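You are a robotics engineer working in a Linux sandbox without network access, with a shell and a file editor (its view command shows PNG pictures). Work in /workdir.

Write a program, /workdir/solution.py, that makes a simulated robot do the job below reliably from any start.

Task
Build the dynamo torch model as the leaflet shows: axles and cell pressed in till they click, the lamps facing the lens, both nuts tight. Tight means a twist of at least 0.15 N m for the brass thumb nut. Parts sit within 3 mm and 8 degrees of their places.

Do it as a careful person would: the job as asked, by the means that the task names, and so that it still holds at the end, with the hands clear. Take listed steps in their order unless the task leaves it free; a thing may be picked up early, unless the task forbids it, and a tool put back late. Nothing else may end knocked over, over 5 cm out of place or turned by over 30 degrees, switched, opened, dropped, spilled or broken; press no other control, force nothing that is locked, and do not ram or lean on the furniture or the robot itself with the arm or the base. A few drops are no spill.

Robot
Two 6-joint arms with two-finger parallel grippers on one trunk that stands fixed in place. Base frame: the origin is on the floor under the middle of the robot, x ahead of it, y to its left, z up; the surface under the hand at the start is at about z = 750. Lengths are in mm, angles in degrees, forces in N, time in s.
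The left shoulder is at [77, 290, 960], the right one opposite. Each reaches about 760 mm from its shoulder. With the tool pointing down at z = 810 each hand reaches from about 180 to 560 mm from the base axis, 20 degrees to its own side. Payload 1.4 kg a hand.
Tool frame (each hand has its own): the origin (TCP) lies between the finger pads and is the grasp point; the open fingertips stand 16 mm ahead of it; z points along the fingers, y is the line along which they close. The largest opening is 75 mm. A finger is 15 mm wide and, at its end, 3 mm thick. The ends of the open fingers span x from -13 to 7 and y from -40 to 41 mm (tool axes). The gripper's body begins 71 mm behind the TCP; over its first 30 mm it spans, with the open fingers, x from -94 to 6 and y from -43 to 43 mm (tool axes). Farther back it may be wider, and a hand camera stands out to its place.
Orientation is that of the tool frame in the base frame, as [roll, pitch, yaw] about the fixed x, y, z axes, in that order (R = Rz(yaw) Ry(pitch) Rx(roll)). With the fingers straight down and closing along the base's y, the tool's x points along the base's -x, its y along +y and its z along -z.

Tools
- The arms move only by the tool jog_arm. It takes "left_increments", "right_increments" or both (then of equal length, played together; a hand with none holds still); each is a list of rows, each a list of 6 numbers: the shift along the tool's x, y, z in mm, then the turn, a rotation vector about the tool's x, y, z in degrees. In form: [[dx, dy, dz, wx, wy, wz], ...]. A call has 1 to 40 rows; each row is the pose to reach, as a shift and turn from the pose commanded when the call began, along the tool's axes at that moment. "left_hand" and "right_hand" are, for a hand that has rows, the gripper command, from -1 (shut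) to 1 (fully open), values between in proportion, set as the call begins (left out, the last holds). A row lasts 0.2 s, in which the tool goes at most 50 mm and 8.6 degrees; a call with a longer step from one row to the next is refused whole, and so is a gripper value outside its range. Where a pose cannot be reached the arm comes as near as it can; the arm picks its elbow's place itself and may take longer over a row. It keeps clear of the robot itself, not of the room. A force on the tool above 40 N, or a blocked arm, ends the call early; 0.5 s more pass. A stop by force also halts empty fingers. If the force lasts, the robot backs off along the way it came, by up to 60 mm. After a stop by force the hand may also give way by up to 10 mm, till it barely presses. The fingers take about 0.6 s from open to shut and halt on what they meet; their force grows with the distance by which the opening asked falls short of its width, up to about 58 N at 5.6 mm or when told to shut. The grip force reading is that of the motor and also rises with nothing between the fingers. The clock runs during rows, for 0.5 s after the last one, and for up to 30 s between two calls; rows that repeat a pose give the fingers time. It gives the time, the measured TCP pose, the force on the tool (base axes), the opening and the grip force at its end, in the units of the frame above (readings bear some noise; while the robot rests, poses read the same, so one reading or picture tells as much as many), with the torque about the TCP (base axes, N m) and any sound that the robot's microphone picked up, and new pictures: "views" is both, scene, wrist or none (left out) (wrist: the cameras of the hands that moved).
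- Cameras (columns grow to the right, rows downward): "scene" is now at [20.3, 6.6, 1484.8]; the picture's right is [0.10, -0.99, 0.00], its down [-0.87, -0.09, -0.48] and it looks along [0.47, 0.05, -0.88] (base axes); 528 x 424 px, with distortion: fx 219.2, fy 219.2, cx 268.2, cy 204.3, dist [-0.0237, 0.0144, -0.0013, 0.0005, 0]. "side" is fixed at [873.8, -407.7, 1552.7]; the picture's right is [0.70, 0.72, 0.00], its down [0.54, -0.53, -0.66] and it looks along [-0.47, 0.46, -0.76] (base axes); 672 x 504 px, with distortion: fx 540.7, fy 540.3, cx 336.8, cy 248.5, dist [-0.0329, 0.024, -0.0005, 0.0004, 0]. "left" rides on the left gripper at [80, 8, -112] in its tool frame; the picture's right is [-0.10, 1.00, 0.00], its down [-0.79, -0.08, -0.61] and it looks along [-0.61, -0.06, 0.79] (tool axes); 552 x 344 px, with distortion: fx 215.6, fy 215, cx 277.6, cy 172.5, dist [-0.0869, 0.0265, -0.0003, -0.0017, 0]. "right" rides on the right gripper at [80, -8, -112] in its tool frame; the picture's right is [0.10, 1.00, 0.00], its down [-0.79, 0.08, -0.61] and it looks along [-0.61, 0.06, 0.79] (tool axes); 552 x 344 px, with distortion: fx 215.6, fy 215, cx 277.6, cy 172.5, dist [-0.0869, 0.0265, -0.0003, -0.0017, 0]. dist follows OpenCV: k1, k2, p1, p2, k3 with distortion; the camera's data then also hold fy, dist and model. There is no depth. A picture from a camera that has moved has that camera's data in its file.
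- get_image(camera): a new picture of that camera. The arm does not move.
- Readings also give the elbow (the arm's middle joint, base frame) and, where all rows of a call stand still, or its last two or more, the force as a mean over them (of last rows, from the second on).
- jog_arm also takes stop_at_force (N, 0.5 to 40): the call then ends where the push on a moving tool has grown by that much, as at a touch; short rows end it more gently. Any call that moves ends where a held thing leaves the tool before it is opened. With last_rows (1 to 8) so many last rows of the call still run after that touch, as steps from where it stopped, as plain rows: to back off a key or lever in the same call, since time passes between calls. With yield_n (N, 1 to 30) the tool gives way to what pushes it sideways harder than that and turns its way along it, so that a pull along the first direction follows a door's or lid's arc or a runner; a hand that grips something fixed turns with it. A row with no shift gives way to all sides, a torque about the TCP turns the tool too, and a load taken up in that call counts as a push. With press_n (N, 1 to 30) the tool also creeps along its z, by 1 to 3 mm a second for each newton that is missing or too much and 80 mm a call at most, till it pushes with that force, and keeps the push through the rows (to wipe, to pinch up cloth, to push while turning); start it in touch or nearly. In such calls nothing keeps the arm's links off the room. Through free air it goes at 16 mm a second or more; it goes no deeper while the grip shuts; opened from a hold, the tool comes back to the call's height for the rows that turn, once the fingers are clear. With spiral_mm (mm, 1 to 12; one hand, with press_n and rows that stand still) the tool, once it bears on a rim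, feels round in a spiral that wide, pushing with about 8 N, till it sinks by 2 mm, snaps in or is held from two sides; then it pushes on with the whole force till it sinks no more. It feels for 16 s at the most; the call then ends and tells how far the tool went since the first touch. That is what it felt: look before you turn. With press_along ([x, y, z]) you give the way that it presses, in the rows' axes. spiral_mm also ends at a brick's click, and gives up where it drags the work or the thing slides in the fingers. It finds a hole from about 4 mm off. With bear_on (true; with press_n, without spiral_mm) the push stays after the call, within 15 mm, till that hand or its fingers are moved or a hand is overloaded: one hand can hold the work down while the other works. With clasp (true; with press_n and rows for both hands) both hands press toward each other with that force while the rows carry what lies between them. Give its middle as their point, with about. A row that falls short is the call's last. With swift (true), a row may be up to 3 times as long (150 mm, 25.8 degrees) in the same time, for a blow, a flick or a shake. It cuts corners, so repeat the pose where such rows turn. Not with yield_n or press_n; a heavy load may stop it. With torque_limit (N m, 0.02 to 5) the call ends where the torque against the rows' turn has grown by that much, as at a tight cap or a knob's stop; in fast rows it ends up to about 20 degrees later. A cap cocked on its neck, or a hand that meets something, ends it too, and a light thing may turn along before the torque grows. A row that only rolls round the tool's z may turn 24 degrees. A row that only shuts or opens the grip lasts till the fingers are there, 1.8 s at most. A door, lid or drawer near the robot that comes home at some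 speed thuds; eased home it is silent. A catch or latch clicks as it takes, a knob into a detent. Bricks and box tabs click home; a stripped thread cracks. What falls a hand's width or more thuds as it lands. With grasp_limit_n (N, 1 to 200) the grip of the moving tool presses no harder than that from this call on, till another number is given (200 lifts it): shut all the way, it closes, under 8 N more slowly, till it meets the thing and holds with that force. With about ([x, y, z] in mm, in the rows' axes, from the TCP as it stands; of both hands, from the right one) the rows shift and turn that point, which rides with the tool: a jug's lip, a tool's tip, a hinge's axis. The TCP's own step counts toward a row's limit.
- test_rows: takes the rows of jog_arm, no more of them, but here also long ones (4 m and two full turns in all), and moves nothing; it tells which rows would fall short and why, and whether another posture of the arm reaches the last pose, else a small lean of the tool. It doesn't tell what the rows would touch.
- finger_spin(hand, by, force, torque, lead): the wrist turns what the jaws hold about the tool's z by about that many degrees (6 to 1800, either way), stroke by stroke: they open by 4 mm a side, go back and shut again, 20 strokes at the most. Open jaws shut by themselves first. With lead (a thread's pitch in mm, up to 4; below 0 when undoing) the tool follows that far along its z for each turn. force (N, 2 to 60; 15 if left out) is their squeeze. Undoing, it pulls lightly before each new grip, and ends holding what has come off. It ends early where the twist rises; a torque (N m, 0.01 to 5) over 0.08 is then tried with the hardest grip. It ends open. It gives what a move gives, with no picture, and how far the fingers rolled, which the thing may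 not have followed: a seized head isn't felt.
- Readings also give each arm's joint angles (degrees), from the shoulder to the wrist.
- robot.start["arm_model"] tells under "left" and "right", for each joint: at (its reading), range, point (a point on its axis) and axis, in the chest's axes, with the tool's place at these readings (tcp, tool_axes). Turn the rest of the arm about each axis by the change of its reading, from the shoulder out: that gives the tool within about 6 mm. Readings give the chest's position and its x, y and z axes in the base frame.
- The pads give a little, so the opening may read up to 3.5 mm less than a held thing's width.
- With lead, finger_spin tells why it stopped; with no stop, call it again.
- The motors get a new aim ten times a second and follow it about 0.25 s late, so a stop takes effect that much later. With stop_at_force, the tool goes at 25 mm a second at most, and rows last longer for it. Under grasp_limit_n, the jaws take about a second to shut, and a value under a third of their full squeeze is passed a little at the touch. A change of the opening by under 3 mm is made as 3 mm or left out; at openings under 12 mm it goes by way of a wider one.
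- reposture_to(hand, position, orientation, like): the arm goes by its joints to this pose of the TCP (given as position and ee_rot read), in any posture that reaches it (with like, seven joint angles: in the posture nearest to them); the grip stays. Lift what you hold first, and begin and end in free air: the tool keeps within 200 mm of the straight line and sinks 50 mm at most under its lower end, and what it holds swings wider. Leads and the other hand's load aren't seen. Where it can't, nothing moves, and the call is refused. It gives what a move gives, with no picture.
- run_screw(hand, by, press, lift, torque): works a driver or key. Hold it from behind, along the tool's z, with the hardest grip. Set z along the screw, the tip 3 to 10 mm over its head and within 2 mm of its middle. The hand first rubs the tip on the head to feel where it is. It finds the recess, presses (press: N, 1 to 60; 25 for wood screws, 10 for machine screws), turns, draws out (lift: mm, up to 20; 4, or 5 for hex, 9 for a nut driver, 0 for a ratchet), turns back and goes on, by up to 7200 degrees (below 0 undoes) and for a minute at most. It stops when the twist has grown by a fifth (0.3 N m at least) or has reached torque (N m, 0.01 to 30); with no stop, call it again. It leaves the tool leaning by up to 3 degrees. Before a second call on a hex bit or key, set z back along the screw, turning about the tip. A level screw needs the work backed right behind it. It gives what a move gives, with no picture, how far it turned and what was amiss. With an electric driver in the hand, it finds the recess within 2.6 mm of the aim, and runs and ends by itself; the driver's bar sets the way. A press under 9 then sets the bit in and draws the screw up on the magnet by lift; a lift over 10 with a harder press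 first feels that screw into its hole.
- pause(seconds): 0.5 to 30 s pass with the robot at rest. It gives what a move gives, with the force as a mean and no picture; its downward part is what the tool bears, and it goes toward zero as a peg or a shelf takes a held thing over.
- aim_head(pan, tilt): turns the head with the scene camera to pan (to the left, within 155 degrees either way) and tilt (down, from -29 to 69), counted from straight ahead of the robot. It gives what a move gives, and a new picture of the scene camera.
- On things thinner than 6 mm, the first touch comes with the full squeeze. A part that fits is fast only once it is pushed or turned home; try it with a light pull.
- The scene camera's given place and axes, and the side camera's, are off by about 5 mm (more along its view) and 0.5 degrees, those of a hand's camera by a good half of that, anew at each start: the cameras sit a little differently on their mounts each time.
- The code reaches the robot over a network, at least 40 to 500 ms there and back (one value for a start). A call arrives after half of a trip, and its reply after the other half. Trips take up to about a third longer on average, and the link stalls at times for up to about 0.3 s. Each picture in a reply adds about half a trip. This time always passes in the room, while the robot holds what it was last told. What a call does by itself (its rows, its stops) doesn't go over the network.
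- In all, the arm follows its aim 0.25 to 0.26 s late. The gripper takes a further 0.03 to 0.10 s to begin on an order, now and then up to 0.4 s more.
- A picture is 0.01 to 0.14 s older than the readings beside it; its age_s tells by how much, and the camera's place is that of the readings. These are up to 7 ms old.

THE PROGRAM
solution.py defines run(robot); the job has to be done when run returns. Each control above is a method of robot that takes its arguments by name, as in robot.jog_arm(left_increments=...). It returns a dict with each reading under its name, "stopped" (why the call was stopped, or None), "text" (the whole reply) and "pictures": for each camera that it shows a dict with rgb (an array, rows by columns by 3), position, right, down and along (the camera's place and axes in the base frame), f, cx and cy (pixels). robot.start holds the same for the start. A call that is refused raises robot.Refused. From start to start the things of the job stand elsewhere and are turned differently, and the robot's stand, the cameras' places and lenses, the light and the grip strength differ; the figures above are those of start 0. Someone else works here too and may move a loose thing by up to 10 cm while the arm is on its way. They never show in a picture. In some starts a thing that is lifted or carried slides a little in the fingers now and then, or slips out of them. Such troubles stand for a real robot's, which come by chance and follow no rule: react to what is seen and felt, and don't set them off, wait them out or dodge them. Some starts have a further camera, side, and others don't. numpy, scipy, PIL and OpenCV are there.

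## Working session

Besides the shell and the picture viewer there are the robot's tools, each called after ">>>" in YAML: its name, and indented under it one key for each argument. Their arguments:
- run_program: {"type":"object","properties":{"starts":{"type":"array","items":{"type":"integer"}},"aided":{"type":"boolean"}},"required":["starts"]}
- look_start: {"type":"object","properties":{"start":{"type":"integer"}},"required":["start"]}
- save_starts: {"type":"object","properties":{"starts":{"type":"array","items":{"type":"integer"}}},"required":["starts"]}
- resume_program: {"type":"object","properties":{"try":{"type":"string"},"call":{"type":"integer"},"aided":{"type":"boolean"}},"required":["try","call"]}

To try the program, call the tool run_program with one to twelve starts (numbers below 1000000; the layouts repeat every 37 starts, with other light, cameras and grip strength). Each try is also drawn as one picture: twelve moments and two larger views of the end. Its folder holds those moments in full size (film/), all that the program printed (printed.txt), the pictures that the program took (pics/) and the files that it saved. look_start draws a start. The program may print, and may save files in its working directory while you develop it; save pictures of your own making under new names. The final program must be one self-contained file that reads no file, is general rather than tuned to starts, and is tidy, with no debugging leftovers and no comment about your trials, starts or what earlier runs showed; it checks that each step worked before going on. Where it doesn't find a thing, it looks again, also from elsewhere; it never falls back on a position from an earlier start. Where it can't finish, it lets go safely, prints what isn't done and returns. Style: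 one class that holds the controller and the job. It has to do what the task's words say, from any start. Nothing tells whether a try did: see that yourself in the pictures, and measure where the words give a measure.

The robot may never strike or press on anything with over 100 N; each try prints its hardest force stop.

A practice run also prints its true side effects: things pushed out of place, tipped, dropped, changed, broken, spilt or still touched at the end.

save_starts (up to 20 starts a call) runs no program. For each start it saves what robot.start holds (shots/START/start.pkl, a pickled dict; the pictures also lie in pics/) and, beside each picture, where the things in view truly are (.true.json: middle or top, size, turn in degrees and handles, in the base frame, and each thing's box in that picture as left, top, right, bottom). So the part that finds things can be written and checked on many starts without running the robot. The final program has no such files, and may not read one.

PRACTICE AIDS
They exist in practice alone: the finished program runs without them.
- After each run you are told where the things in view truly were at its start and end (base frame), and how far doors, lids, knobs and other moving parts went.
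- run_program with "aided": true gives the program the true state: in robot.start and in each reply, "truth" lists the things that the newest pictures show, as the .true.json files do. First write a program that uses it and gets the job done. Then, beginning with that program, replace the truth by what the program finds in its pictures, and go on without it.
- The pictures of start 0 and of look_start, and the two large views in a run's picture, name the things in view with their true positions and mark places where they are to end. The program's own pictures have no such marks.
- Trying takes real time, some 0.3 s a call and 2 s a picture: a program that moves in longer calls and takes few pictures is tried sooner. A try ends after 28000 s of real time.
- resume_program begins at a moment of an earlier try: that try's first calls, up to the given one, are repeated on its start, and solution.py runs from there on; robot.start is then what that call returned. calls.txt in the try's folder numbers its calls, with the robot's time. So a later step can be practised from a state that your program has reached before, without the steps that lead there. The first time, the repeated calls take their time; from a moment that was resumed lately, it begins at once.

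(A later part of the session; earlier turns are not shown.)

```bash
cd /workdir && cat src/d_models.py
```

```text
# ---------------------------------------------------------------- the things of the job (mm)

TABLE_TOP, BOARD_TOP = 750.0, 760.0
METAL = (np.nan, np.nan, np.nan)
COLOURS = dict(table=(200, 200, 200), board=(215, 195, 155), brown=(144, 112, 86), blue=(76, 119, 179), steel=METAL,
               orange=(225, 115, 65), black=(55, 55, 58), white=(225, 225, 225), copper=(175, 100, 55),
               grey=(80, 80, 84), yellow=(195, 170, 90), red=(190, 50, 45), green=(55, 135, 70),
               amber=(205, 188, 120), glass=(125, 165, 170), brass=(190, 145, 45), hand=(45, 45, 47),
               hole=(60, 58, 55), silver=(170, 170, 170))

# The case's frame: x toward the lens, y away from the lever's side, z up from what it stands on.
FLOOR = 26.0
HOLE_A, HOLE_B, HOLE_LEVER = (-70.3, 17.1), (-18.0, 31.7), (15.2, -24.0)
STUDS, CELL_RING = ((-128.8, 12.4), (62.35, 12.4)), (30.2, 40.4)


def disc(radius, z0, z1, colour, bore=0.0, at=(0.0, 0.0)):
    return prism(circle(radius, *at), z0, z1, colour, [circle(bore, *at)] if bore else [])


def block(x0, x1, y0, y1, z0, z1, colour, wall=0.0, spacing=2.0):
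    hollow = [oblong(x0 + wall, x1 - wall, y0 + wall, y1 - wall)] if wall else []
    return prism(oblong(x0, x1, y0, y1), z0, z1, colour, hollow, spacing=spacing)


def case_shape():
    outer, inner = oblong(-145.8, 145.8, -42.9, 67.7, 14.1), oblong(-142.7, 142.7, -39.8, 64.6, 10.9)
    rim = np.vstack([[4.2, -42.9], outer, [-75.6, -42.9], [-75.6, -39.8], inner[::-1], [4.2, -39.8]])
    holes = [circle(4.3, *at) for at in (HOLE_A, HOLE_B, HOLE_LEVER)]
    return [block(-155, 155, -78, 78, 2.4, FLOOR - 8, "brown", spacing=3),
            prism(outer, FLOOR - 8, FLOOR, "blue", holes, spacing=3),
            prism(rim, FLOOR, FLOOR + 8.6, "blue", spacing=3),
            block(42.5, 74.2, -34.8, -13.4, FLOOR, FLOOR + 8.1, "blue", 2.6, 3),
            *(block(x0, x1, -16.1, 40.8, FLOOR, FLOOR + 10.9, "blue", 2.6, 3)
              for x0, x1 in ((77.0, 94.0), (99.1, 126.0), (128.3, 140.0))),
            disc(14.7, FLOOR, FLOOR + 7.7, "blue", 11.8, CELL_RING),
            *(disc(2.9, FLOOR, FLOOR + 64.5, "steel", at=at) for at in STUDS),
            *(disc(2.7, FLOOR - 8, FLOOR + 10.8, "steel", at=at) for at in ((-85.4, -47.7), (-82.8, -70.7)))]


CASE = case_shape()

# The board's frame lies on its top, with the axes of the robot's base when it stands square.
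CUPS = ((132, -215), (132, -270), (132, -325))
BOARD = [block(-163, 177, -378, 378, -10, 0, "board", spacing=6),
         *(disc(8.6, 0, 16, "board", 5.6, at) for at in CUPS),
         *(disc(2.5, 0, 10, "board", at=(67, y)) for y in (-215, -270)),
         *(block(-46.7, 10.7, y - half, y + half, 0, 9, "board", 2.4)
           for y, half in ((-210, 8.4), (-275, 13.5), (-340, 6))),
         *(block(105, 169, y - 4, y + 4, 0, 14, "board") for y in (-60, 60))]
CLUTTER = [block(70, 300, -680, -433, -10, 16, "board"), block(-110, 90, -660, -455, -10, 50, "red"),
           block(235, 420, 255, 460, -10, 70, "orange"), block(280, 600, -900, 900, -10, 500, "white")]
TABLE = block(-205, 235, -445, 460, -30, -10, "table", spacing=6)
BLANKET = block(-230, 235, -430, 460, 0, 52, "table", spacing=50)
STAND = block(-200, 166, -435, 435, 805, 866, "black", spacing=50)
COLUMNS = [disc(radius, 866, 1500, "black", at=(x, y)) for radius, x, y in ((78, 60, -300), (95, 0, 0), (78, 60, 300))]


# A part's frame lies in the middle of its underside, with the axes of the case when it is fitted.
SIDEWAYS = frame(axes=np.array([Y, Z, X]).T)
HALF_TURN, UPSIDE_DOWN = turn(Z * 180), turn(Y * 180)
ON_SIDE, ON_FACE = turn(X * 90), turn(Y * 90)
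LEVER_HANDLE = flat(0, 0, 0, 199.5)


def stub(radius, x0, x1, colour, y, z):
    return prism(circle(radius, y, z), x0, x1, colour, pose=SIDEWAYS)


def arc(radius, first, last, count):
    angle = np.radians(np.linspace(first, last, count))
    return radius * np.c_[np.cos(angle), np.sin(angle)]


def lever_shape():
    outline = np.vstack([arc(11.6, 37, 323, 16), arc(69.5, -5.8, -53.2, 9), arc(83.2, -53.2, -4.8, 9),
                         arc(7, -90, 90, 7) + (118.4, 0)])
    return [prism(outline, 0, 10, "orange", [circle(4.1)], LEVER_HANDLE)]


def surface_points(shape, spacing):
    """Points on the rims and sides of a shape."""
    points = []
    for solid in shape:
        rim = solid.rim[::max(1, round(spacing / solid.spacing))]
        for z in np.linspace(solid.low[2], solid.high[2], 2 + int((solid.high[2] - solid.low[2]) / (2 * spacing))):
            points.append(carry(solid.pose, np.c_[rim, np.full(len(rim), z)]))
    return np.vstack(points)


def make_kind(name, shape, holds, round=False, twins=(), lookalikes=(), marks=(), lying=(), colour=None, bore=0.0,
              clarity=0.75, body=None):
    """A kind of part.

    holds are the places where it can be pinched. twins are the turns that leave it the same, lookalikes those that
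    only its marks tell apart, and lying those that bring it to its other ways of resting. clarity is the share of
    its edges that good pictures show. body is its solid core, where teeth make it look wider.
    """
    points = surface_points(body or shape, 4 if len(shape[0].rim) < 150 else 8)
    middle = (points.min(0) + points.max(0)) / 2

    def about_middle(turns):
        return [frame(middle - axes @ middle, axes) for axes in (np.eye(3), *turns)]

    return Record(name=name, shape=shape, holds=holds, round=round, points=points, middle=middle, marks=marks,
                  height=points[:, 2].max(), radius=length(points - middle).max(), twins=about_middle(twins),
                  lookalikes=about_middle(lookalikes), attitudes=[np.eye(3), *lying], colour=colour or shape[0].colour,
                  bore=bore, clarity=clarity, toothed=bool(body), grips=None)


def spot_mark(pose, inner, outer, contrast):
    """A round spot on the face whose normal is the pose's z: a ring within it differs from a ring round it."""
    rings = np.vstack([arc(radius, 0, 330, 12) for radius in (inner, outer)])
    return Record(points=carry(pose, np.c_[rings, np.zeros(24)]), weights=np.repeat([1, -1], 12) / 12,
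                  normal=pose[:3, 2], contrast=contrast)


def rib_mark(pose, halves, period, contrast):
    """Ribs that run along y on the face whose normal is the pose's z."""
    x, y = (values.ravel() for values in np.meshgrid(*(np.linspace(-half, half, 4 * half + 1) for half in halves)))
    wave = np.exp(2j * np.pi * x / period) * np.cos(0.5 * np.pi * x / halves[0])
    return Record(points=carry(pose, np.c_[x, y, 0 * x]), weights=2 * (wave - wave.mean()) / np.abs(wave).sum(),
                  normal=pose[:3, 2], contrast=contrast)


def hold(width, axis, across, heights, pose=None):
    """Two faces that lie a width apart along x or y: their extent the other way, and upward."""
    return Record(width=width, across=across, heights=heights,
                  pose=(np.eye(4) if pose is None else pose) @ flat(0, 0, 0, 90 * (axis == "x")))


def wheel(name, radius, height, colour, bore=0.0, shape=None, clarity=0.75, teeth=0.0):
    return make_kind(name, shape or [disc(radius + teeth, 0, height, colour, bore)],
                     [hold(2 * radius, "y", (0, 0), (0, height))], round=True, twins=[UPSIDE_DOWN], lying=[ON_FACE],
                     colour=colour, bore=bore, clarity=clarity, body=[disc(radius, 0, height, colour)] if teeth else None)


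def box_holds(length_x, length_y, height):
    return [hold(length_x, "x", (-length_y / 2, length_y / 2), (0, height)),
            hold(length_y, "y", (-length_x / 2, length_x / 2), (0, height))]


AXLE = wheel("axle", 4, 54, "steel", clarity=0.62)
AXLE_END = [disc(4, 38, 54, "steel")]
COIL = wheel("coil", 22, 11, "copper", 4.1, [disc(22, 0, 1.6, "grey"), disc(20, 1.6, 9.4, "copper"),
                                             disc(22, 9.4, 11, "grey", 4.1), disc(18.2, -0.05, 11.05, "copper", 8.8)])
BLACK_PINION = wheel("black pinion", 11.4, 24, "black", 4.3, clarity=0.62, teeth=1.5)
WHITE_PINION = wheel("white pinion", 11.2, 14, "white", 4.3, clarity=0.58, teeth=1.5)
FLYWHEEL = wheel("flywheel", 26.8, 12, "steel", 4.1)
SLEEVE = wheel("sleeve", 7.9, 48, "black", 3.3)
LEVER = make_kind("lever", lever_shape(), [hold(14, "y", (14, 66), (0, 10), LEVER_HANDLE),
                                           hold(14, "y", (86, 118), (0, 10), LEVER_HANDLE)],
                  lying=[UPSIDE_DOWN], bore=4.1)
GEAR = make_kind("yellow gear", [disc(42.5, 0, 8.3, "yellow"), disc(11.1, 8.3, 19, "yellow", 4.1)],
                 [hold(22, "y", (0, 0), (8.3, 19))], round=True, bore=4.1, clarity=0.5)
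SWITCH = make_kind("switch", [block(-12, 12, -7, 7, 0, 20.3, "red")], box_holds(24, 14, 20), twins=[HALF_TURN],
                   lookalikes=[UPSIDE_DOWN], marks=[rib_mark(frame((0, 0, 20.3)), (10, 4), 4.2, 0.012)],
                   lying=[ON_SIDE, ON_FACE])
CELL = make_kind("cell", [disc(10.8, 0, 23.5, "green"), disc(7, 23.5, 24.5, "silver")],
                 [hold(22, "y", (0, 0), (0, 23.5))], round=True, lookalikes=[UPSIDE_DOWN],
                 marks=[spot_mark(frame((0, 0, 24)), 3.5, 9, 0.17)], lying=[ON_FACE])
LAMP_BOARD = make_kind("lamp board", [block(-4.9, 4.9, -25, 25, 0, 11.7, "black"),
                                      block(-1.5, 1.5, -25, 25, 11.7, 40, "green"),
                                      *(stub(3.9, 1.5, 11, "white", y, 24.7) for y in (-15, 0, 15))],
                       [hold(50, "y", (-1.5, 1.5), (0, 40))], lying=[ON_FACE, ON_FACE.T], colour="green", clarity=0.6)
REFLECTOR = make_kind("reflector", [block(-10, 10, -25, 25, 0, 36, "steel")], box_holds(20, 50, 36),
                      lookalikes=[HALF_TURN, UPSIDE_DOWN, HALF_TURN @ UPSIDE_DOWN], lying=[ON_FACE],
                      marks=[spot_mark(frame((10 * side, y, 24.4), turn(Y * 90 * side)), inner, outer, 0.2)
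                             for side, inner, outer in ((1, 4.8, 7.8), (-1, 1.2, 5)) for y in (-15, 0, 15)])
LENS = make_kind("lens", [block(-2.5, 2.5, -25, 25, 0, 40, "amber")], box_holds(5, 50, 40),
                 twins=[HALF_TURN, UPSIDE_DOWN, HALF_TURN @ UPSIDE_DOWN], lying=[ON_FACE], clarity=0.62)
COVER = make_kind("cover", [prism(oblong(-110, 110, -27, 27, 12), 0, 5, "glass", [circle(3.5, x) for x in (-95.5, 95.5)])],
                  [hold(54, "y", (-60, 60), (0, 5))], twins=[HALF_TURN, UPSIDE_DOWN, HALF_TURN @ UPSIDE_DOWN],
                  clarity=0.62)
NUT = make_kind("nut", [disc(12, 6, 15, "brass", 3), disc(5.5, 0, 6, "brass", 3)], [hold(24, "y", (0, 0), (6, 15))],
                round=True, lying=[turn(Y * 42), ON_FACE, UPSIDE_DOWN], bore=3.0, clarity=0.68)


def make_step(kind, place, z, travel, click=False):
    """One part's place in the case's frame; it is guided over the last millimetres of its travel down to it."""
    span = 0 if kind.round or kind is LEVER else np.abs(kind.points[:, :2]).max()
    return Record(kind=kind, seat=frame((*place, z)), travel=travel, click=click, span=span, part=None, done=False)


AXLE_TOP, STUD_TOP, COVER_TOP, THREAD = FLOOR + 46, FLOOR + 64.5, FLOOR + 53, 5.0
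LEAFLET = [*((AXLE, hole, FLOOR - 8, 8, True) for hole in (HOLE_A, HOLE_B, HOLE_LEVER)),
           *((kind, hole, z, AXLE_TOP - z) for kind, hole, z in (
               (COIL, HOLE_B, FLOOR), (BLACK_PINION, HOLE_A, FLOOR), (LEVER, HOLE_LEVER, FLOOR),
               (FLYWHEEL, HOLE_B, FLOOR + 11), (GEAR, HOLE_A, FLOOR + 24), (WHITE_PINION, HOLE_B, FLOOR + 23))),
           (SWITCH, (58.35, -24.1), FLOOR, 8.1), (CELL, CELL_RING, FLOOR, 7.7, True),
           *((kind, (x, 12.35), FLOOR, 10.9) for kind, x in ((LAMP_BOARD, 85.5), (REFLECTOR, 112.55), (LENS, 134.15))),
           *((SLEEVE, stud, FLOOR, STUD_TOP - FLOOR) for stud in STUDS),
           (COVER, np.mean(STUDS, 0), FLOOR + 48, STUD_TOP - FLOOR - 48),
           *((NUT, stud, COVER_TOP + THREAD, STUD_TOP - COVER_TOP - THREAD) for stud in STUDS)]

# The holders on the board, and the order in which loose parts are looked for: the most distinct ones first.
HOLDERS = [*((AXLE, flat(*cup, 0)) for cup in CUPS), (LENS, flat(-18, -340, 0, -90)), (COVER, flat(137, 0, 14, -90))]
SEARCH_ORDER = [COVER, LEVER, GEAR, COIL, SWITCH, CELL, LAMP_BOARD, NUT, LENS, BLACK_PINION, SLEEVE, WHITE_PINION,
                FLYWHEEL, REFLECTOR, AXLE]
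```

```bash
cd /workdir && cat src/h_robot.py
```

```text
# ---------------------------------------------------------------- the controller and the job

ON_LEVEL = (10, 10, 0.01, 0.01, 0.01, 3)
SURE, DOUBTFUL = 0.8, 0.45
UP_WAY, SIDE_WAYS, ROUND_WAY = np.array([(0, 0, 1, 0, 0, 0), (1, 1, 0, 1, 1, 1), (0, 0, 0, 0, 0, 1)], float)
GUESSES = np.random.default_rng(1).normal(size=(900, 6)) * np.linspace(0.5, 1.8, 900)[:, None] * (1, 1, 0, 0, 0, 0.6)
HUB_POSTURE = np.array([0.0, 5.0, 100.0, 60.0, 90.0, 0.0])
TIGHT_TWIST, AIMED_TWIST = 0.22, 0.33


class Setback(Exception):
    """A step did not work out; it may be tried again."""


class TorchBuilder:
    """Calibrates both arms on the case, finds the parts and fits them in the leaflet's order."""

    def __init__(self, robot):
        self.robot, self.reply = robot, robot.start
        self.arms = {hand: self.make_arm(hand) for hand in HANDS}
        self.case = self.board = self.maps = self.sky = None
        self.clicked, self.case_lost, self.setbacks, self.dice = False, False, 0, np.random.default_rng(0)
        self.steps, self.parts = [make_step(*entry) for entry in LEAFLET], []

    def make_arm(self, hand):
        read = self.read(hand)
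        return Record(chain=make_chain(self.robot.start, hand), errors=USUAL_ERRORS, slack=0.0, part=None,
                      strain=np.zeros(6),
                      mount=inverse(read) @ make_view(self.robot.start["pictures"][hand]).pose,
                      side=1 if hand == "left" else -1, doubt=45.0, gain=np.ones(3, np.float32))

    # ------------------------------------------------------------ readings

    def read(self, hand):
        axes = Rotation.from_euler("xyz", self.reply[hand + "_ee_rot"], degrees=True).as_matrix()
        return frame(self.reply[hand + "_position"], axes)

    def angles(self, hand):
        return backward(self.arms[hand].chain, self.read(hand))

    def tool(self, hand):
        """The tool's true pose."""
        arm = self.arms[hand]
        return true_tool(arm.chain, arm.errors, self.angles(hand), arm.slack)

    def opening(self, hand):
        return self.reply[hand + "_gripper_width"]

    def look(self, hand):
        """A new picture of a wrist camera, with its true pose."""
        arm = self.arms[hand]
        self.reply = {**self.reply, **self.robot.get_image(camera=hand)}
        view, tool = make_view(self.reply["pictures"][hand]), self.tool(hand)
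        view.pose, view.gain = tool @ nudge(arm.mount, arm.errors[MOUNT]), arm.gain
        view.hidden = hand_mask(view, tool, self.opening(hand))
        view.solids = [] if arm.part is None else placed(arm.part.kind.shape, tool @ arm.part.grip)
        return view

    # ------------------------------------------------------------ the room

    def solids(self, without=None):
        """All that is known to be on the table."""
        found = placed(BOARD, self.board) + placed(CASE, self.case)
        for part in self.parts:
            if part is not without and part.pose is not None and part.hand is None:
                found += placed(part.kind.shape, part.pose)
        return found

    def furniture(self):
        foot = foot_of(np.mean([arm.errors for arm in self.arms.values()], 0))
        return placed(CLUTTER, self.board) + placed([STAND], foot)

    def map_room(self, without=None):
        """Maps the height of things, and how high the hands must travel: what is missing could stand anywhere."""
        solids = self.solids(without) + self.furniture() + placed(COLUMNS, np.eye(4))
        self.maps = self.sky = height_map(solids)
        if self.missing() or self.case_lost:
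            self.sky = height_map(solids + placed([BLANKET], shifted(self.board, 40 * self.case_lost * Z)))

    # ------------------------------------------------------------ moving

    def send(self, hand, aims, **options):
        """One call that leads the tool through read poses, counted from where it stands."""
        arm, before = self.arms[hand], self.angles(hand)[0]
        steps = inverse(self.read(hand)) @ np.array(aims)
        rows = np.c_[steps[:, :3, 3], turn_of(steps)]
        self.reply = self.robot.jog_arm(**{hand + "_increments": rows.round(3).tolist()}, **options)
        self.clicked |= any(sound in self.reply["text"] for sound in ("snap", "click"))
        arm.strain = (arm.strain + gap(aims[-1], self.read(hand))) * (not self.reply["stopped"])
        swings, after = backward(arm.chain, np.array(aims))[:, 0], self.angles(hand)[0]
        for swing in np.diff(np.r_[before, swings[np.abs(swings - swings[-1]) > 0.5], after]):
            arm.slack = np.clip(arm.slack + swing / USUAL_ERRORS[PLAY], -1, 1)
        part = arm.part
        if part is not None and self.opening(hand) < part.width - 4:
            part.pose, part.hand, part.last, arm.part = None, None, self.tool(hand)[:3, 3], None
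            raise Setback(f"the {part.kind.name} slipped out of the fingers")
        if self.reply["stopped"] and "torque_limit" not in options:
            raise Setback(f"the {hand} arm was stopped: {self.reply['stopped']}")

    def follow(self, hand, path, stride=30.0, **options):
        """Moves through a dense path of motor angles, in rows of even length."""
        chain, path = self.arms[hand].chain, np.vstack([self.angles(hand), path])
        poses = forward(chain, path)[0]
        turns = length(turn_of(poses[1:, :3, :3] @ poses[:-1, :3, :3].transpose(0, 2, 1)))
        far = np.cumsum(np.maximum(length(np.diff(poses[:, :3, 3], axis=0)) / stride, turns / 6))
        marks = np.linspace(0, far[-1], int(far[-1]) + 2)[1:]
        aims = forward(chain, np.stack([np.interp(marks, np.r_[0, far], column) for column in path.T], 1))[0]
        for rows in np.array_split(aims, 1 + len(aims) // 39):
            self.send(hand, [*rows, rows[-1]], **options)
            if self.reply["stopped"]:
                break
            if length(gap(rows[-1], self.read(hand))[:3]) > 18:
                raise Setback(f"the {hand} arm fell short")

    def set_jaws(self, hand, opening):
        self.send(hand, [self.read(hand)], **{hand + "_hand": float(np.clip(opening / 37.5 - 1, -1, 1))})

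    def motors_for(self, hand, poses):
        """The motor angles for true poses close by."""
        arm = self.arms[hand]
        here = motor_angles(arm.chain, arm.errors, self.tool(hand))
        return self.angles(hand) + motor_angles(arm.chain, arm.errors, np.array(poses)) - here

    def glide(self, hand, goal, stride=10.0, **options):
        """Goes straight to a true pose close by."""
        start = self.tool(hand)
        path = [nudge(start, share * gap(goal, start)) for share in np.linspace(0, 1, 7)[1:]]
        self.follow(hand, self.motors_for(hand, path), stride, **options)

    def load_points(self, hand):
        part = self.arms[hand].part
        return () if part is None else carry(part.grip, part.kind.points)

    def route(self, hand, goal):
        """A path of motor angles to a true pose that rises just enough to clear everything, if there is one."""
        arm, start, groups = self.arms[hand], self.tool(hand), hand_points(self.opening(hand), self.load_points(hand))

        def headroom(angles):
            return clearance(self.sky, arm.chain, true_tool(arm.chain, arm.errors, angles), groups, ROOMY) - arm.doubt

        def exits(pose):
            """The ways straight up from a pose that end in free room, or else the highest one."""
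            poses = shifted(pose, np.arange(0, 200, 5.0)[:, None] * Z)
            reachable = np.cumprod(np.r_[True, joint_room(arm.chain, arm.errors, poses[1:]) > 0.5]).sum()
            angles = motor_angles(arm.chain, arm.errors, poses[:reachable])
            room = headroom(angles)
            free = np.flatnonzero(room > 7)[::4]
            return [(angles[:k + 1], room[k]) for k in (free if len(free) else [room.argmax()])]

        def line(*corners):
            return np.vstack([np.linspace(a, b, 2 + int(np.abs(b - a).max() / 1.5)) for a, b in zip(corners, corners[1:])])

        pairs = sorted(((up, down) for up in exits(start) for down in exits(goal)), key=lambda p: len(p[0][0]) + len(p[1][0]))
        for detour in (False, True):
            for (up, first), (down, last) in pairs:
                hubs = [np.r_[end[-1][0], HUB_POSTURE[1:]] for end in (up, down)]
                for between in ([(hubs[0] + hubs[1]) / 2], hubs) if detour else ([],):
                    across = line(up[-1], *between, down[-1])
                    if headroom(across).min() > max(min(7, first, last) - 1, -6 - arm.doubt):
                        return np.vstack([up, across, down[::-1]])

    def travel(self, hand, goal):
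        """Goes to a true pose, over everything on the table."""
        path = self.route(hand, goal)
        if path is None:
            raise Setback(f"no free way for the {hand} arm")
        self.follow(hand, path)
        self.arms[hand].strain = np.zeros(6)

    def visit(self, hand, poses):
        """Goes to the first of some poses that has a free way to it; returns its index."""
        for index, pose in enumerate(poses[:12]):
            path = self.route(hand, pose)
            if path is not None:
                self.follow(hand, path)
                return index

    def rise(self, hand, height):
        """Goes straight up, as far as the joints allow."""
        arm = self.arms[hand]
        poses = shifted(self.tool(hand), np.linspace(0, height, 9)[1:, None] * Z)
        reachable = np.cumprod(joint_room(arm.chain, arm.errors, poses) > 0.5).sum()
        self.glide(hand, poses[max(reachable - 1, 0)])

    def ease(self, hand, lift=0.0):
        """Takes back the commands that the tool could not follow, so that it bears on nothing."""
        step = lift * np.r_[Z, 0, 0, 0] - self.arms[hand].strain
        count = 1 + int(length(step / (10, 10, 10, 4, 4, 4)))
        self.send(hand, [nudge(self.read(hand), step * (k + 1) / count) for k in range(count)])

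    def move_by(self, hand, step, rows=1):
        """Nudges the tool in one call; what it bears on keeps it from getting there."""
        step = np.r_[step, 0, 0, 0][:6]
        rows = max(rows, 1 + int(length(step / (25, 25, 25, 5, 5, 5))))
        poses = [nudge(self.tool(hand), share * step) for share in np.arange(1, rows + 1) / rows]
        self.send(hand, forward(self.arms[hand].chain, self.motors_for(hand, poses))[0])

    def settle(self, hand, goal, aside=0.8, upward=1.0, tries=9):
        """Corrects the soft arm's aim till the fingertips, and what they hold, rest where they should."""
        points = np.vstack([hand_points(30)[0], np.reshape(self.load_points(hand), (-1, 3))])
        for count in range(tries):
            miss = carry(goal, points) - carry(self.tool(hand), points)
            if length(miss / (aside, aside, upward)).max() < 1.2 + count / 8:
                break
            self.move_by(hand, gap(goal, self.tool(hand)))
        self.note("settle", miss=gap(goal, self.tool(hand)), count=count)

    def park_pose(self, hand):
        side = self.arms[hand].side
        return frame((290, 500 * side, 1000), turn(Z * 40 * side) @ DOWN)

    def viewpoints(self, hand, target, distance):
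        """Free and reachable tool poses from which the wrist camera sees a point ahead of the fingers."""
        arm = self.arms[hand]
        slants = (11, 21) if arm.part is None else (2, 10)
        yaw, pitch, roll, slant = (values.ravel() for values in np.meshgrid(
            np.arange(-120, 121, 15), np.arange(-25, 51, 12.5), (-30, -15, 0, 15, 30), slants))
        axes = spin(Z, yaw + heading(target - arm.chain.points[0])) @ spin(Y, -pitch) @ spin(X, roll) @ DOWN
        poses = frames(target - (axes @ (arm.mount[:3, 3] + distance * spin(Y, -slant) @ Z)[..., None])[..., 0], axes)
        poses = poses[joint_room(arm.chain, arm.errors, poses) > 5]
        groups = hand_points(self.opening(hand), self.load_points(hand))
        return poses[clearance(self.sky, arm.chain, poses, groups, ROOMY) > 8 + arm.doubt]

    # ------------------------------------------------------------ getting to know the scene

    def overview(self):
        """Finds the case and the board with the head camera."""
        for pan, tilt in ((10, 62), (25, 55), (-10, 55)):
            view = make_view(self.robot.aim_head(pan=pan, tilt=tilt)["pictures"]["scene"])
            case = find_case([view], (), ON_LEVEL)
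            board = find_board(view, placed(CASE, case.pose) + placed([STAND], np.eye(4)))
            self.note("overview", view=view, case=case, board=board)
            if min(case.share, board.share) > 0.25:
                return case.pose, board.pose
        raise Setback("the case was not found")

    def calibrate(self, hand):
        """Learns an arm's errors from pictures of the case, taken in postures that differ as much as they can."""
        arm, sightings, visited = self.arms[hand], [], []
        for number in range(14):
            target = carry(self.case, ((0, -70, 70)[number % 3], 10, FLOOR))
            poses = self.viewpoints(hand, target, (310, 270, 230)[min(number // 3, 2)])
            eyes = unit(poses[:, :3] @ arm.mount[:, 3] - target)
            poses = poses[eyes[:, 2] > (0.85 if number < 2 else 0.65)]
            angles = motor_angles(arm.chain, arm.errors, poses)
            if visited:
                novelty = length((angles[:, None] - visited) * (1.5, 1.5, 1.5, 1, 1.3, 0.5)).min(1)
                merit = np.minimum(novelty, 25 + 10 * number) - 0.05 * length(angles - visited[-1])
            else:
                merit = -poses[:, 2, 2]
            self.visit(hand, poses[np.argsort(-merit)])
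            visited.append(self.angles(hand))
            view, around, spread = self.look(hand), placed(BOARD[:1], self.board), (15, 15, 15, 4, 4, 4)
            fit = fit_shape([view], CASE, self.case, spread, around, (10, 8, 6, 4, 3, 2, 2))
            if fit.share < 0.6:
                fit = max(fit, find_case([view], around, spread), key=lambda f: f.share)
            self.note("calibrate", view=view, fit=fit)
            if fit.share > 0.5:
                sightings.append(Record(angles=visited[-1], slack=arm.slack, seen=inverse(view.pose) @ fit.pose,
                                        place=self.case, view=view))
                arm.errors = fit_errors(arm.chain, arm.errors, arm.mount, sightings)
                arm.doubt = max(0, 40 - 8 * len(sightings))
        self.note("calibrated", hand=hand, sightings=sightings)
        if len(sightings) < 9 or np.median(length(sighting_misses(arm.chain, arm.errors, arm.mount, sightings))) > 1.5:
            raise Setback(f"the {hand} arm could not be calibrated")
        views = [sighting.view for sighting in sightings]
        for view, sighting in zip(views, sightings):
            tool = true_tool(arm.chain, arm.errors, sighting.angles, sighting.slack)
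            view.pose = tool @ nudge(arm.mount, arm.errors[MOUNT])
        arm.gain = board_gain(views, self.board, self.case)
        for view in views:
            view.gain = arm.gain
        return views

    def look_at(self, hand, target, distance, earlier=(), faces=None, around=()):
        """A picture of a point, from a direction that adds to the earlier pictures and shows one of the faces."""
        arm = self.arms[hand]
        poses = self.viewpoints(hand, target, distance)
        eyes = poses[:, :3] @ arm.mount[:, 3]
        free = ~blocked(*self.furniture()[-1], eyes, target[None], 12)[:, 0]
        if not free.any():
            return None
        poses, sights = poses[free], unit(eyes[free] - target)
        moves = np.abs(motor_angles(arm.chain, arm.errors, poses) - self.angles(hand)).max(1)
        merit = -0.5 * np.abs(np.degrees(np.arccos(sights[:, 2])) - 35) - 0.1 * moves
        merit -= 40 * np.isfinite(cast(around, target, sights)[0])
        if earlier:
            known = unit(np.array([view.pose[:3, 3] for view in earlier]) - target)
            merit += np.minimum(np.degrees(np.arccos(np.clip(sights @ known.T, -1, 1))).min(1), 50)
        if faces is not None:
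            merit += 60 * np.minimum(np.abs(sights @ faces), 0.7)
        merit += self.dice.normal(size=len(merit)) * min(self.setbacks, 3) * 3
        return None if self.visit(hand, poses[np.argsort(-merit)]) is None else self.look(hand)

    def survey(self, hand, spots):
        """Pictures that show each of the spots from several directions, as far as the arm can."""
        arm, views, targets = self.arms[hand], [self.look(hand)], []
        for spot in spots:
            if not targets or length(np.array(targets) - spot).min() > 100:
                targets.append(spot)
        poses = np.vstack([self.viewpoints(hand, target, 250)[::2] for target in targets])
        angles, cameras = motor_angles(arm.chain, arm.errors, poses), poses @ arm.mount
        sights = spots - cameras[:, None, :3, 3]
        local, lens = sights @ cameras[:, :3, :3], Record(**{**vars(views[0]), "pose": np.eye(4)})
        worth = (in_sight(lens, project(lens, local), 25) & (unit(local)[..., 2] > 0.72) & (unit(sights)[..., 2] < -0.65)
                 & ~blocked(*self.furniture()[-1], cameras[:, :3, 3], spots, 8)) * np.minimum(270 / length(sights), 1) ** 3
        need, sights = np.where(worth.sum(0) > 0, 3.0, 0), unit(sights)
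        while len(poses) and len(views) < 20:
            gain = np.minimum(worth, need) @ need
            effort = 1 + np.abs(angles - self.angles(hand)).max(1) / 200 + self.dice.random(len(gain)) * self.setbacks / 4
            order = np.argsort(-gain / effort)
            reached = self.visit(hand, poses[order]) if gain[order[0]] > 2 + len(spots) / 30 else None
            if reached is None:
                break
            best = order[reached]
            views.append(self.look(hand))
            need = np.maximum(need - worth[best], 0)
            worth = worth * np.where(worth[best] > 0.3, np.minimum(length(sights - sights[best]) / 0.5, 1), 1)
        return views

    def spots(self, hand):
        """Places where a part could lie, on a hand's side of the table."""
        grid = carry(self.board, make_grid((15, 8), (210, 437), 35).reshape(-1, 3))
        grid = grid[(carry(inverse(self.board), grid)[:, 1] * self.arms[hand].side > -20)]
        return np.c_[grid[:, :2], height_at(self.ground(), grid) + 8]

    def get_bearings(self):
        """Calibrates both arms while the case stands still, and returns pictures of the whole board."""
        for hand, arm in self.arms.items():
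            self.follow(hand, np.linspace(self.angles(hand), backward(arm.chain, self.park_pose(hand)), 40))
        self.case, self.board = self.overview()
        self.parts = [Record(kind=step.kind, pose=None, last=None, step=None, hand=None, grip=None, way=None,
                             width=0.0, checked=True, level=True, failures=0) for step in self.steps]
        self.map_room()
        views = []
        for hand in HANDS:
            views += self.calibrate(hand) + self.survey(hand, self.spots(hand))
            self.travel(hand, self.park_pose(hand))
        if length(gap(self.overview()[0], self.case)) > 2:
            raise Setback("the case was moved")
        self.board = fit_shape(views[::2], BOARD, self.board, ON_LEVEL, placed(CASE, self.case)).pose
        return views
```

```bash
cd /workdir && cat src/i_stock.py src/k_main.py src/z_note.py
```

```text
    # ------------------------------------------------------------ finding the parts

    def ground(self):
        """The height of what loose parts can lie on."""
        return height_map(placed(BOARD[:1], self.board) + placed(CASE[:2], self.case))

    def around(self, part, reach=90):
        return near(self.solids(part), carry(part.pose, part.kind.middle), part.kind.radius + reach)

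    def missing(self, kind=None):
        return [part for part in self.parts if part.pose is None and (kind is None or part.kind is kind)]

    def nearer_hand(self, point):
        """The hand that reaches a point more easily; the other one gets out of its way."""
        hand = min(HANDS, key=lambda h: length(self.arms[h].chain.points[0] - point))
        self.make_way(hand)
        return hand

    def make_way(self, hand):
        """Parks the other arm."""
        for other in HANDS:
            if other != hand and length(gap(self.park_pose(other), self.tool(other))[:3]) > 30:
                self.travel(other, self.park_pose(other))

    def take_stock(self, views):
        """Finds the missing parts: first those that wait in holders, then the loose ones."""
        for kind, holder in HOLDERS:
            pose = self.board @ holder
            middle = carry(pose, kind.middle)
            if self.missing(kind) and not any(part.pose is not None and length(gap(part.pose, pose)[:2]) < 10
                                              for part in self.parts):
                fit = refine(nearest_views(views, middle, 4), kind, pose, near(self.solids(), middle, kind.radius + 90),
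                             (2, 2, 0.3, 1, 1, 1))
                self.note("holder", kind=kind, fit=fit, pose=pose)
                if fit.merit > DOUBTFUL:
                    self.missing(kind)[0].pose = fit.pose
        self.map_room()
        self.locate(views)
        self.map_room()

    def locate(self, views):
        """Looks for the missing parts in the pictures, and takes a closer look at what is in doubt."""
        ground, furniture = self.ground(), self.furniture()
        grid = carry(self.board, make_grid((15, 8), (219, 450), 3))
        grid[..., 2] = height_at(ground, grid)
        strange, colour = evidence(views, self.solids() + furniture + placed([TABLE], self.board), grid)
        strange *= height_at(height_map(furniture[:-1]), grid) <= TABLE_TOP
        for kind in SEARCH_ORDER:
            for part in self.missing(kind):
                taken = height_map([solid for other in self.parts if other.pose is not None and other.hand is None
                                    for solid in placed(other.kind.shape, other.pose)])
                fits = []
                for place in likely_places(kind, strange * (height_at(taken, grid, 9) <= TABLE_TOP), colour, grid, 6):
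                    fits.append(recognise(views, kind, place, self.solids(), ground))
                    if fits[-1].merit > SURE:
                        break
                fits.sort(key=lambda fit: -fit.merit)
                self.note("found", kind=kind, fits=fits)
                for fit in fits[:3]:
                    if 0.2 < fit.merit <= SURE:
                        fit = self.inspect(kind, fit.pose)
                    if fit.merit > DOUBTFUL:
                        part.pose, part.level, part.checked = fit.pose, fit.level, fit.level and fit.lead > 1
                        break

    def close_ups(self, hand, kind, pose, around, count):
        """Pictures of a part from close by and from different sides."""
        views, faces = [], pose[:3, :3] @ kind.marks[0].normal if kind.marks else None
        for _ in range(count):
            for distance in (195, 230, 270, 320):
                view = self.look_at(hand, carry(pose, kind.middle), distance, views, faces, around)
                if view is not None:
                    views.append(view)
                    break
        return views

    def inspect(self, kind, pose, part=None):
        """The fit of a part in close pictures."""
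        middle, ground = carry(pose, kind.middle), self.ground()
        around = near(self.solids(part), middle, kind.radius + 90)
        views = self.close_ups(self.nearer_hand(middle), kind, pose, around, 3)
        fit = measure(views, kind, pose, around, ground)
        if fit.merit < SURE:
            place = np.r_[middle[:2], height_at(ground, middle)]
            fit = max(fit, recognise(views, kind, place, around, ground), key=lambda f: f.merit)
        self.note("inspected", kind=kind, fit=fit, views=views, around=around)
        return fit

    def lose(self, part):
        part.pose, part.last = None, carry(part.pose, part.kind.middle)
        self.map_room()

    def update_stock(self, kind):
        """Makes sure where all parts of a kind are: looks closely, then round the last known place, then everywhere."""
        for wide in (False, True, None):
            for part in self.parts:
                if part.kind is kind and part.pose is not None and not part.checked:
                    fit = self.inspect(kind, part.pose, part)
                    part.pose, part.level, part.checked = fit.pose, fit.level, True
                    if fit.merit < DOUBTFUL:
                        self.lose(part)
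            self.map_room()
            lost, views = [part.last for part in self.missing(kind) if part.last is not None], []
            if not self.missing(kind):
                return
            for hand in HANDS if wide else ():
                self.make_way(hand)
                views += self.survey(hand, self.spots(hand))
            for place in lost if wide is False else ():
                spots = np.vstack([self.spots(hand) for hand in HANDS])
                views += self.survey(self.nearer_hand(place), spots[length((spots - place)[:, :2]) < 125])
            if views:
                self.take_stock(views)
        raise Setback(f"the {kind.name} was not found")

    def move_case(self, pose):
        for part in self.parts:
            if part.step is not None:
                part.pose = pose @ inverse(self.case) @ part.pose
        self.case = pose

    def check_case(self, view, spans=(6, 4, 3, 2, 2)):
        """Corrects the case's pose by one picture."""
        level = flat(*self.case[:2, 3], BOARD_TOP, heading(self.case[:, 0]))
        shape = CASE + [solid for part in self.parts if part.step is not None
                        for solid in rebased(part.kind.shape, inverse(self.case) @ part.pose)]
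        fit = fit_shape([view], shape, level, (spans[0], spans[0], 1, 0.2, 0.2, 2), placed(BOARD, self.board), spans)
        self.note("case", fit=fit, view=view, shape=shape, change=gap(fit.pose, self.case))
        self.case_lost = fit.share < 0.35
        if self.case_lost:
            raise Setback("the case is no longer where it was")
        self.move_case(fit.pose)

    def find_case_again(self):
        """Finds the case with the head camera, and then more exactly with a hand's."""
        self.map_room()
        for hand in HANDS:
            self.travel(hand, self.park_pose(hand))
        pose = self.overview()[0]
        self.move_case(pose @ flat(0, 0, 0, 180) @ frame((0, -24.8, 0)) if pose[:3, 0] @ self.case[:3, 0] < 0 else pose)
        self.map_room()
        middle = carry(self.case, FLOOR * Z)
        view = self.look_at(self.nearer_hand(middle), middle, 290)
        if view is None:
            raise Setback("the case is out of sight")
        self.check_case(view, (12, 8, 6, 4, 3, 2, 2))
        self.map_room()

    # ------------------------------------------------------------ the job

    def prepare(self):
        self.take_stock(self.get_bearings())

    def fit_part(self, step):
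        """Does one step of the leaflet, from whatever state an earlier try has left."""
        if self.case_lost:
            self.find_case_again()
        for _ in range(4):
            if step.part is None:
                if not any(arm.part for arm in self.arms.values()):
                    self.update_stock(step.kind)
                way = self.plan(step)
                if way.part.hand is None:
                    self.pick(way)
                if way.seats:
                    self.insert(way, step)
                else:
                    self.set_down(way)
        if step.part is None:
            raise Setback(f"the {step.kind.name} did not get to its seat")
        self.check_seated(step)
        if step.kind is NUT:
            self.tighten(step)
        step.done = True

    def draw_back(self):
        """Takes the hands clear of whatever they touch."""
        for hand, arm in self.arms.items():
            if self.tool(hand)[2, 3] < 900:
                self.ease(hand)
                if arm.part is None:
                    self.set_jaws(hand, max(self.opening(hand) + 4, 16))
                self.rise(hand, 30)
        if self.case is not None:
            self.map_room()

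    def persist(self, action, *arguments):
        """Tries an action again and again, in ever more varied ways; tells whether it worked."""
        for self.setbacks in range(14):
            try:
                if self.setbacks:
                    self.draw_back()
                action(*arguments)
                return True
            except (Setback, self.robot.Refused) as trouble:
                print(f"Setback: {trouble}")
                self.note("setback", trouble=trouble)
        return False

    def clear_hands(self):
        """Sets down what is still held and parks both arms."""
        for hand, arm in self.arms.items():
            if arm.part is not None:
                self.set_down(self.way_out(arm.part))
        for hand in HANDS if self.case is not None else ():
            self.travel(hand, self.park_pose(hand))

    def way_out(self, part):
        """The best move that sets a held part down anywhere."""
        hand, ways = HANDS.index(part.hand), []
        for pose in (self.resting_place(part.kind) for _ in range(30)):
            if pose is not None:
                rest = self.rate(part.kind, pose, 40)
                ways.append((rest.merits[hand, part.way.index], rest.poses[hand, part.way.index]))
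        merit, end = max(ways, key=lambda way: way[0], default=(-np.inf, None))
        if merit == -np.inf:
            raise Setback(f"no room to set the {part.kind.name} down")
        return Record(hand=part.hand, part=part, end=end)

    def build(self):
        if self.persist(self.prepare):
            for step in self.steps:
                if not self.persist(self.fit_part, step):
                    break
        self.persist(self.clear_hands)
        undone = [step.kind.name for step in self.steps if not step.done]
        print("Not done: " + ", ".join(undone) if undone else "The torch is built.")

    def note(self, what, **facts):
        pass
```

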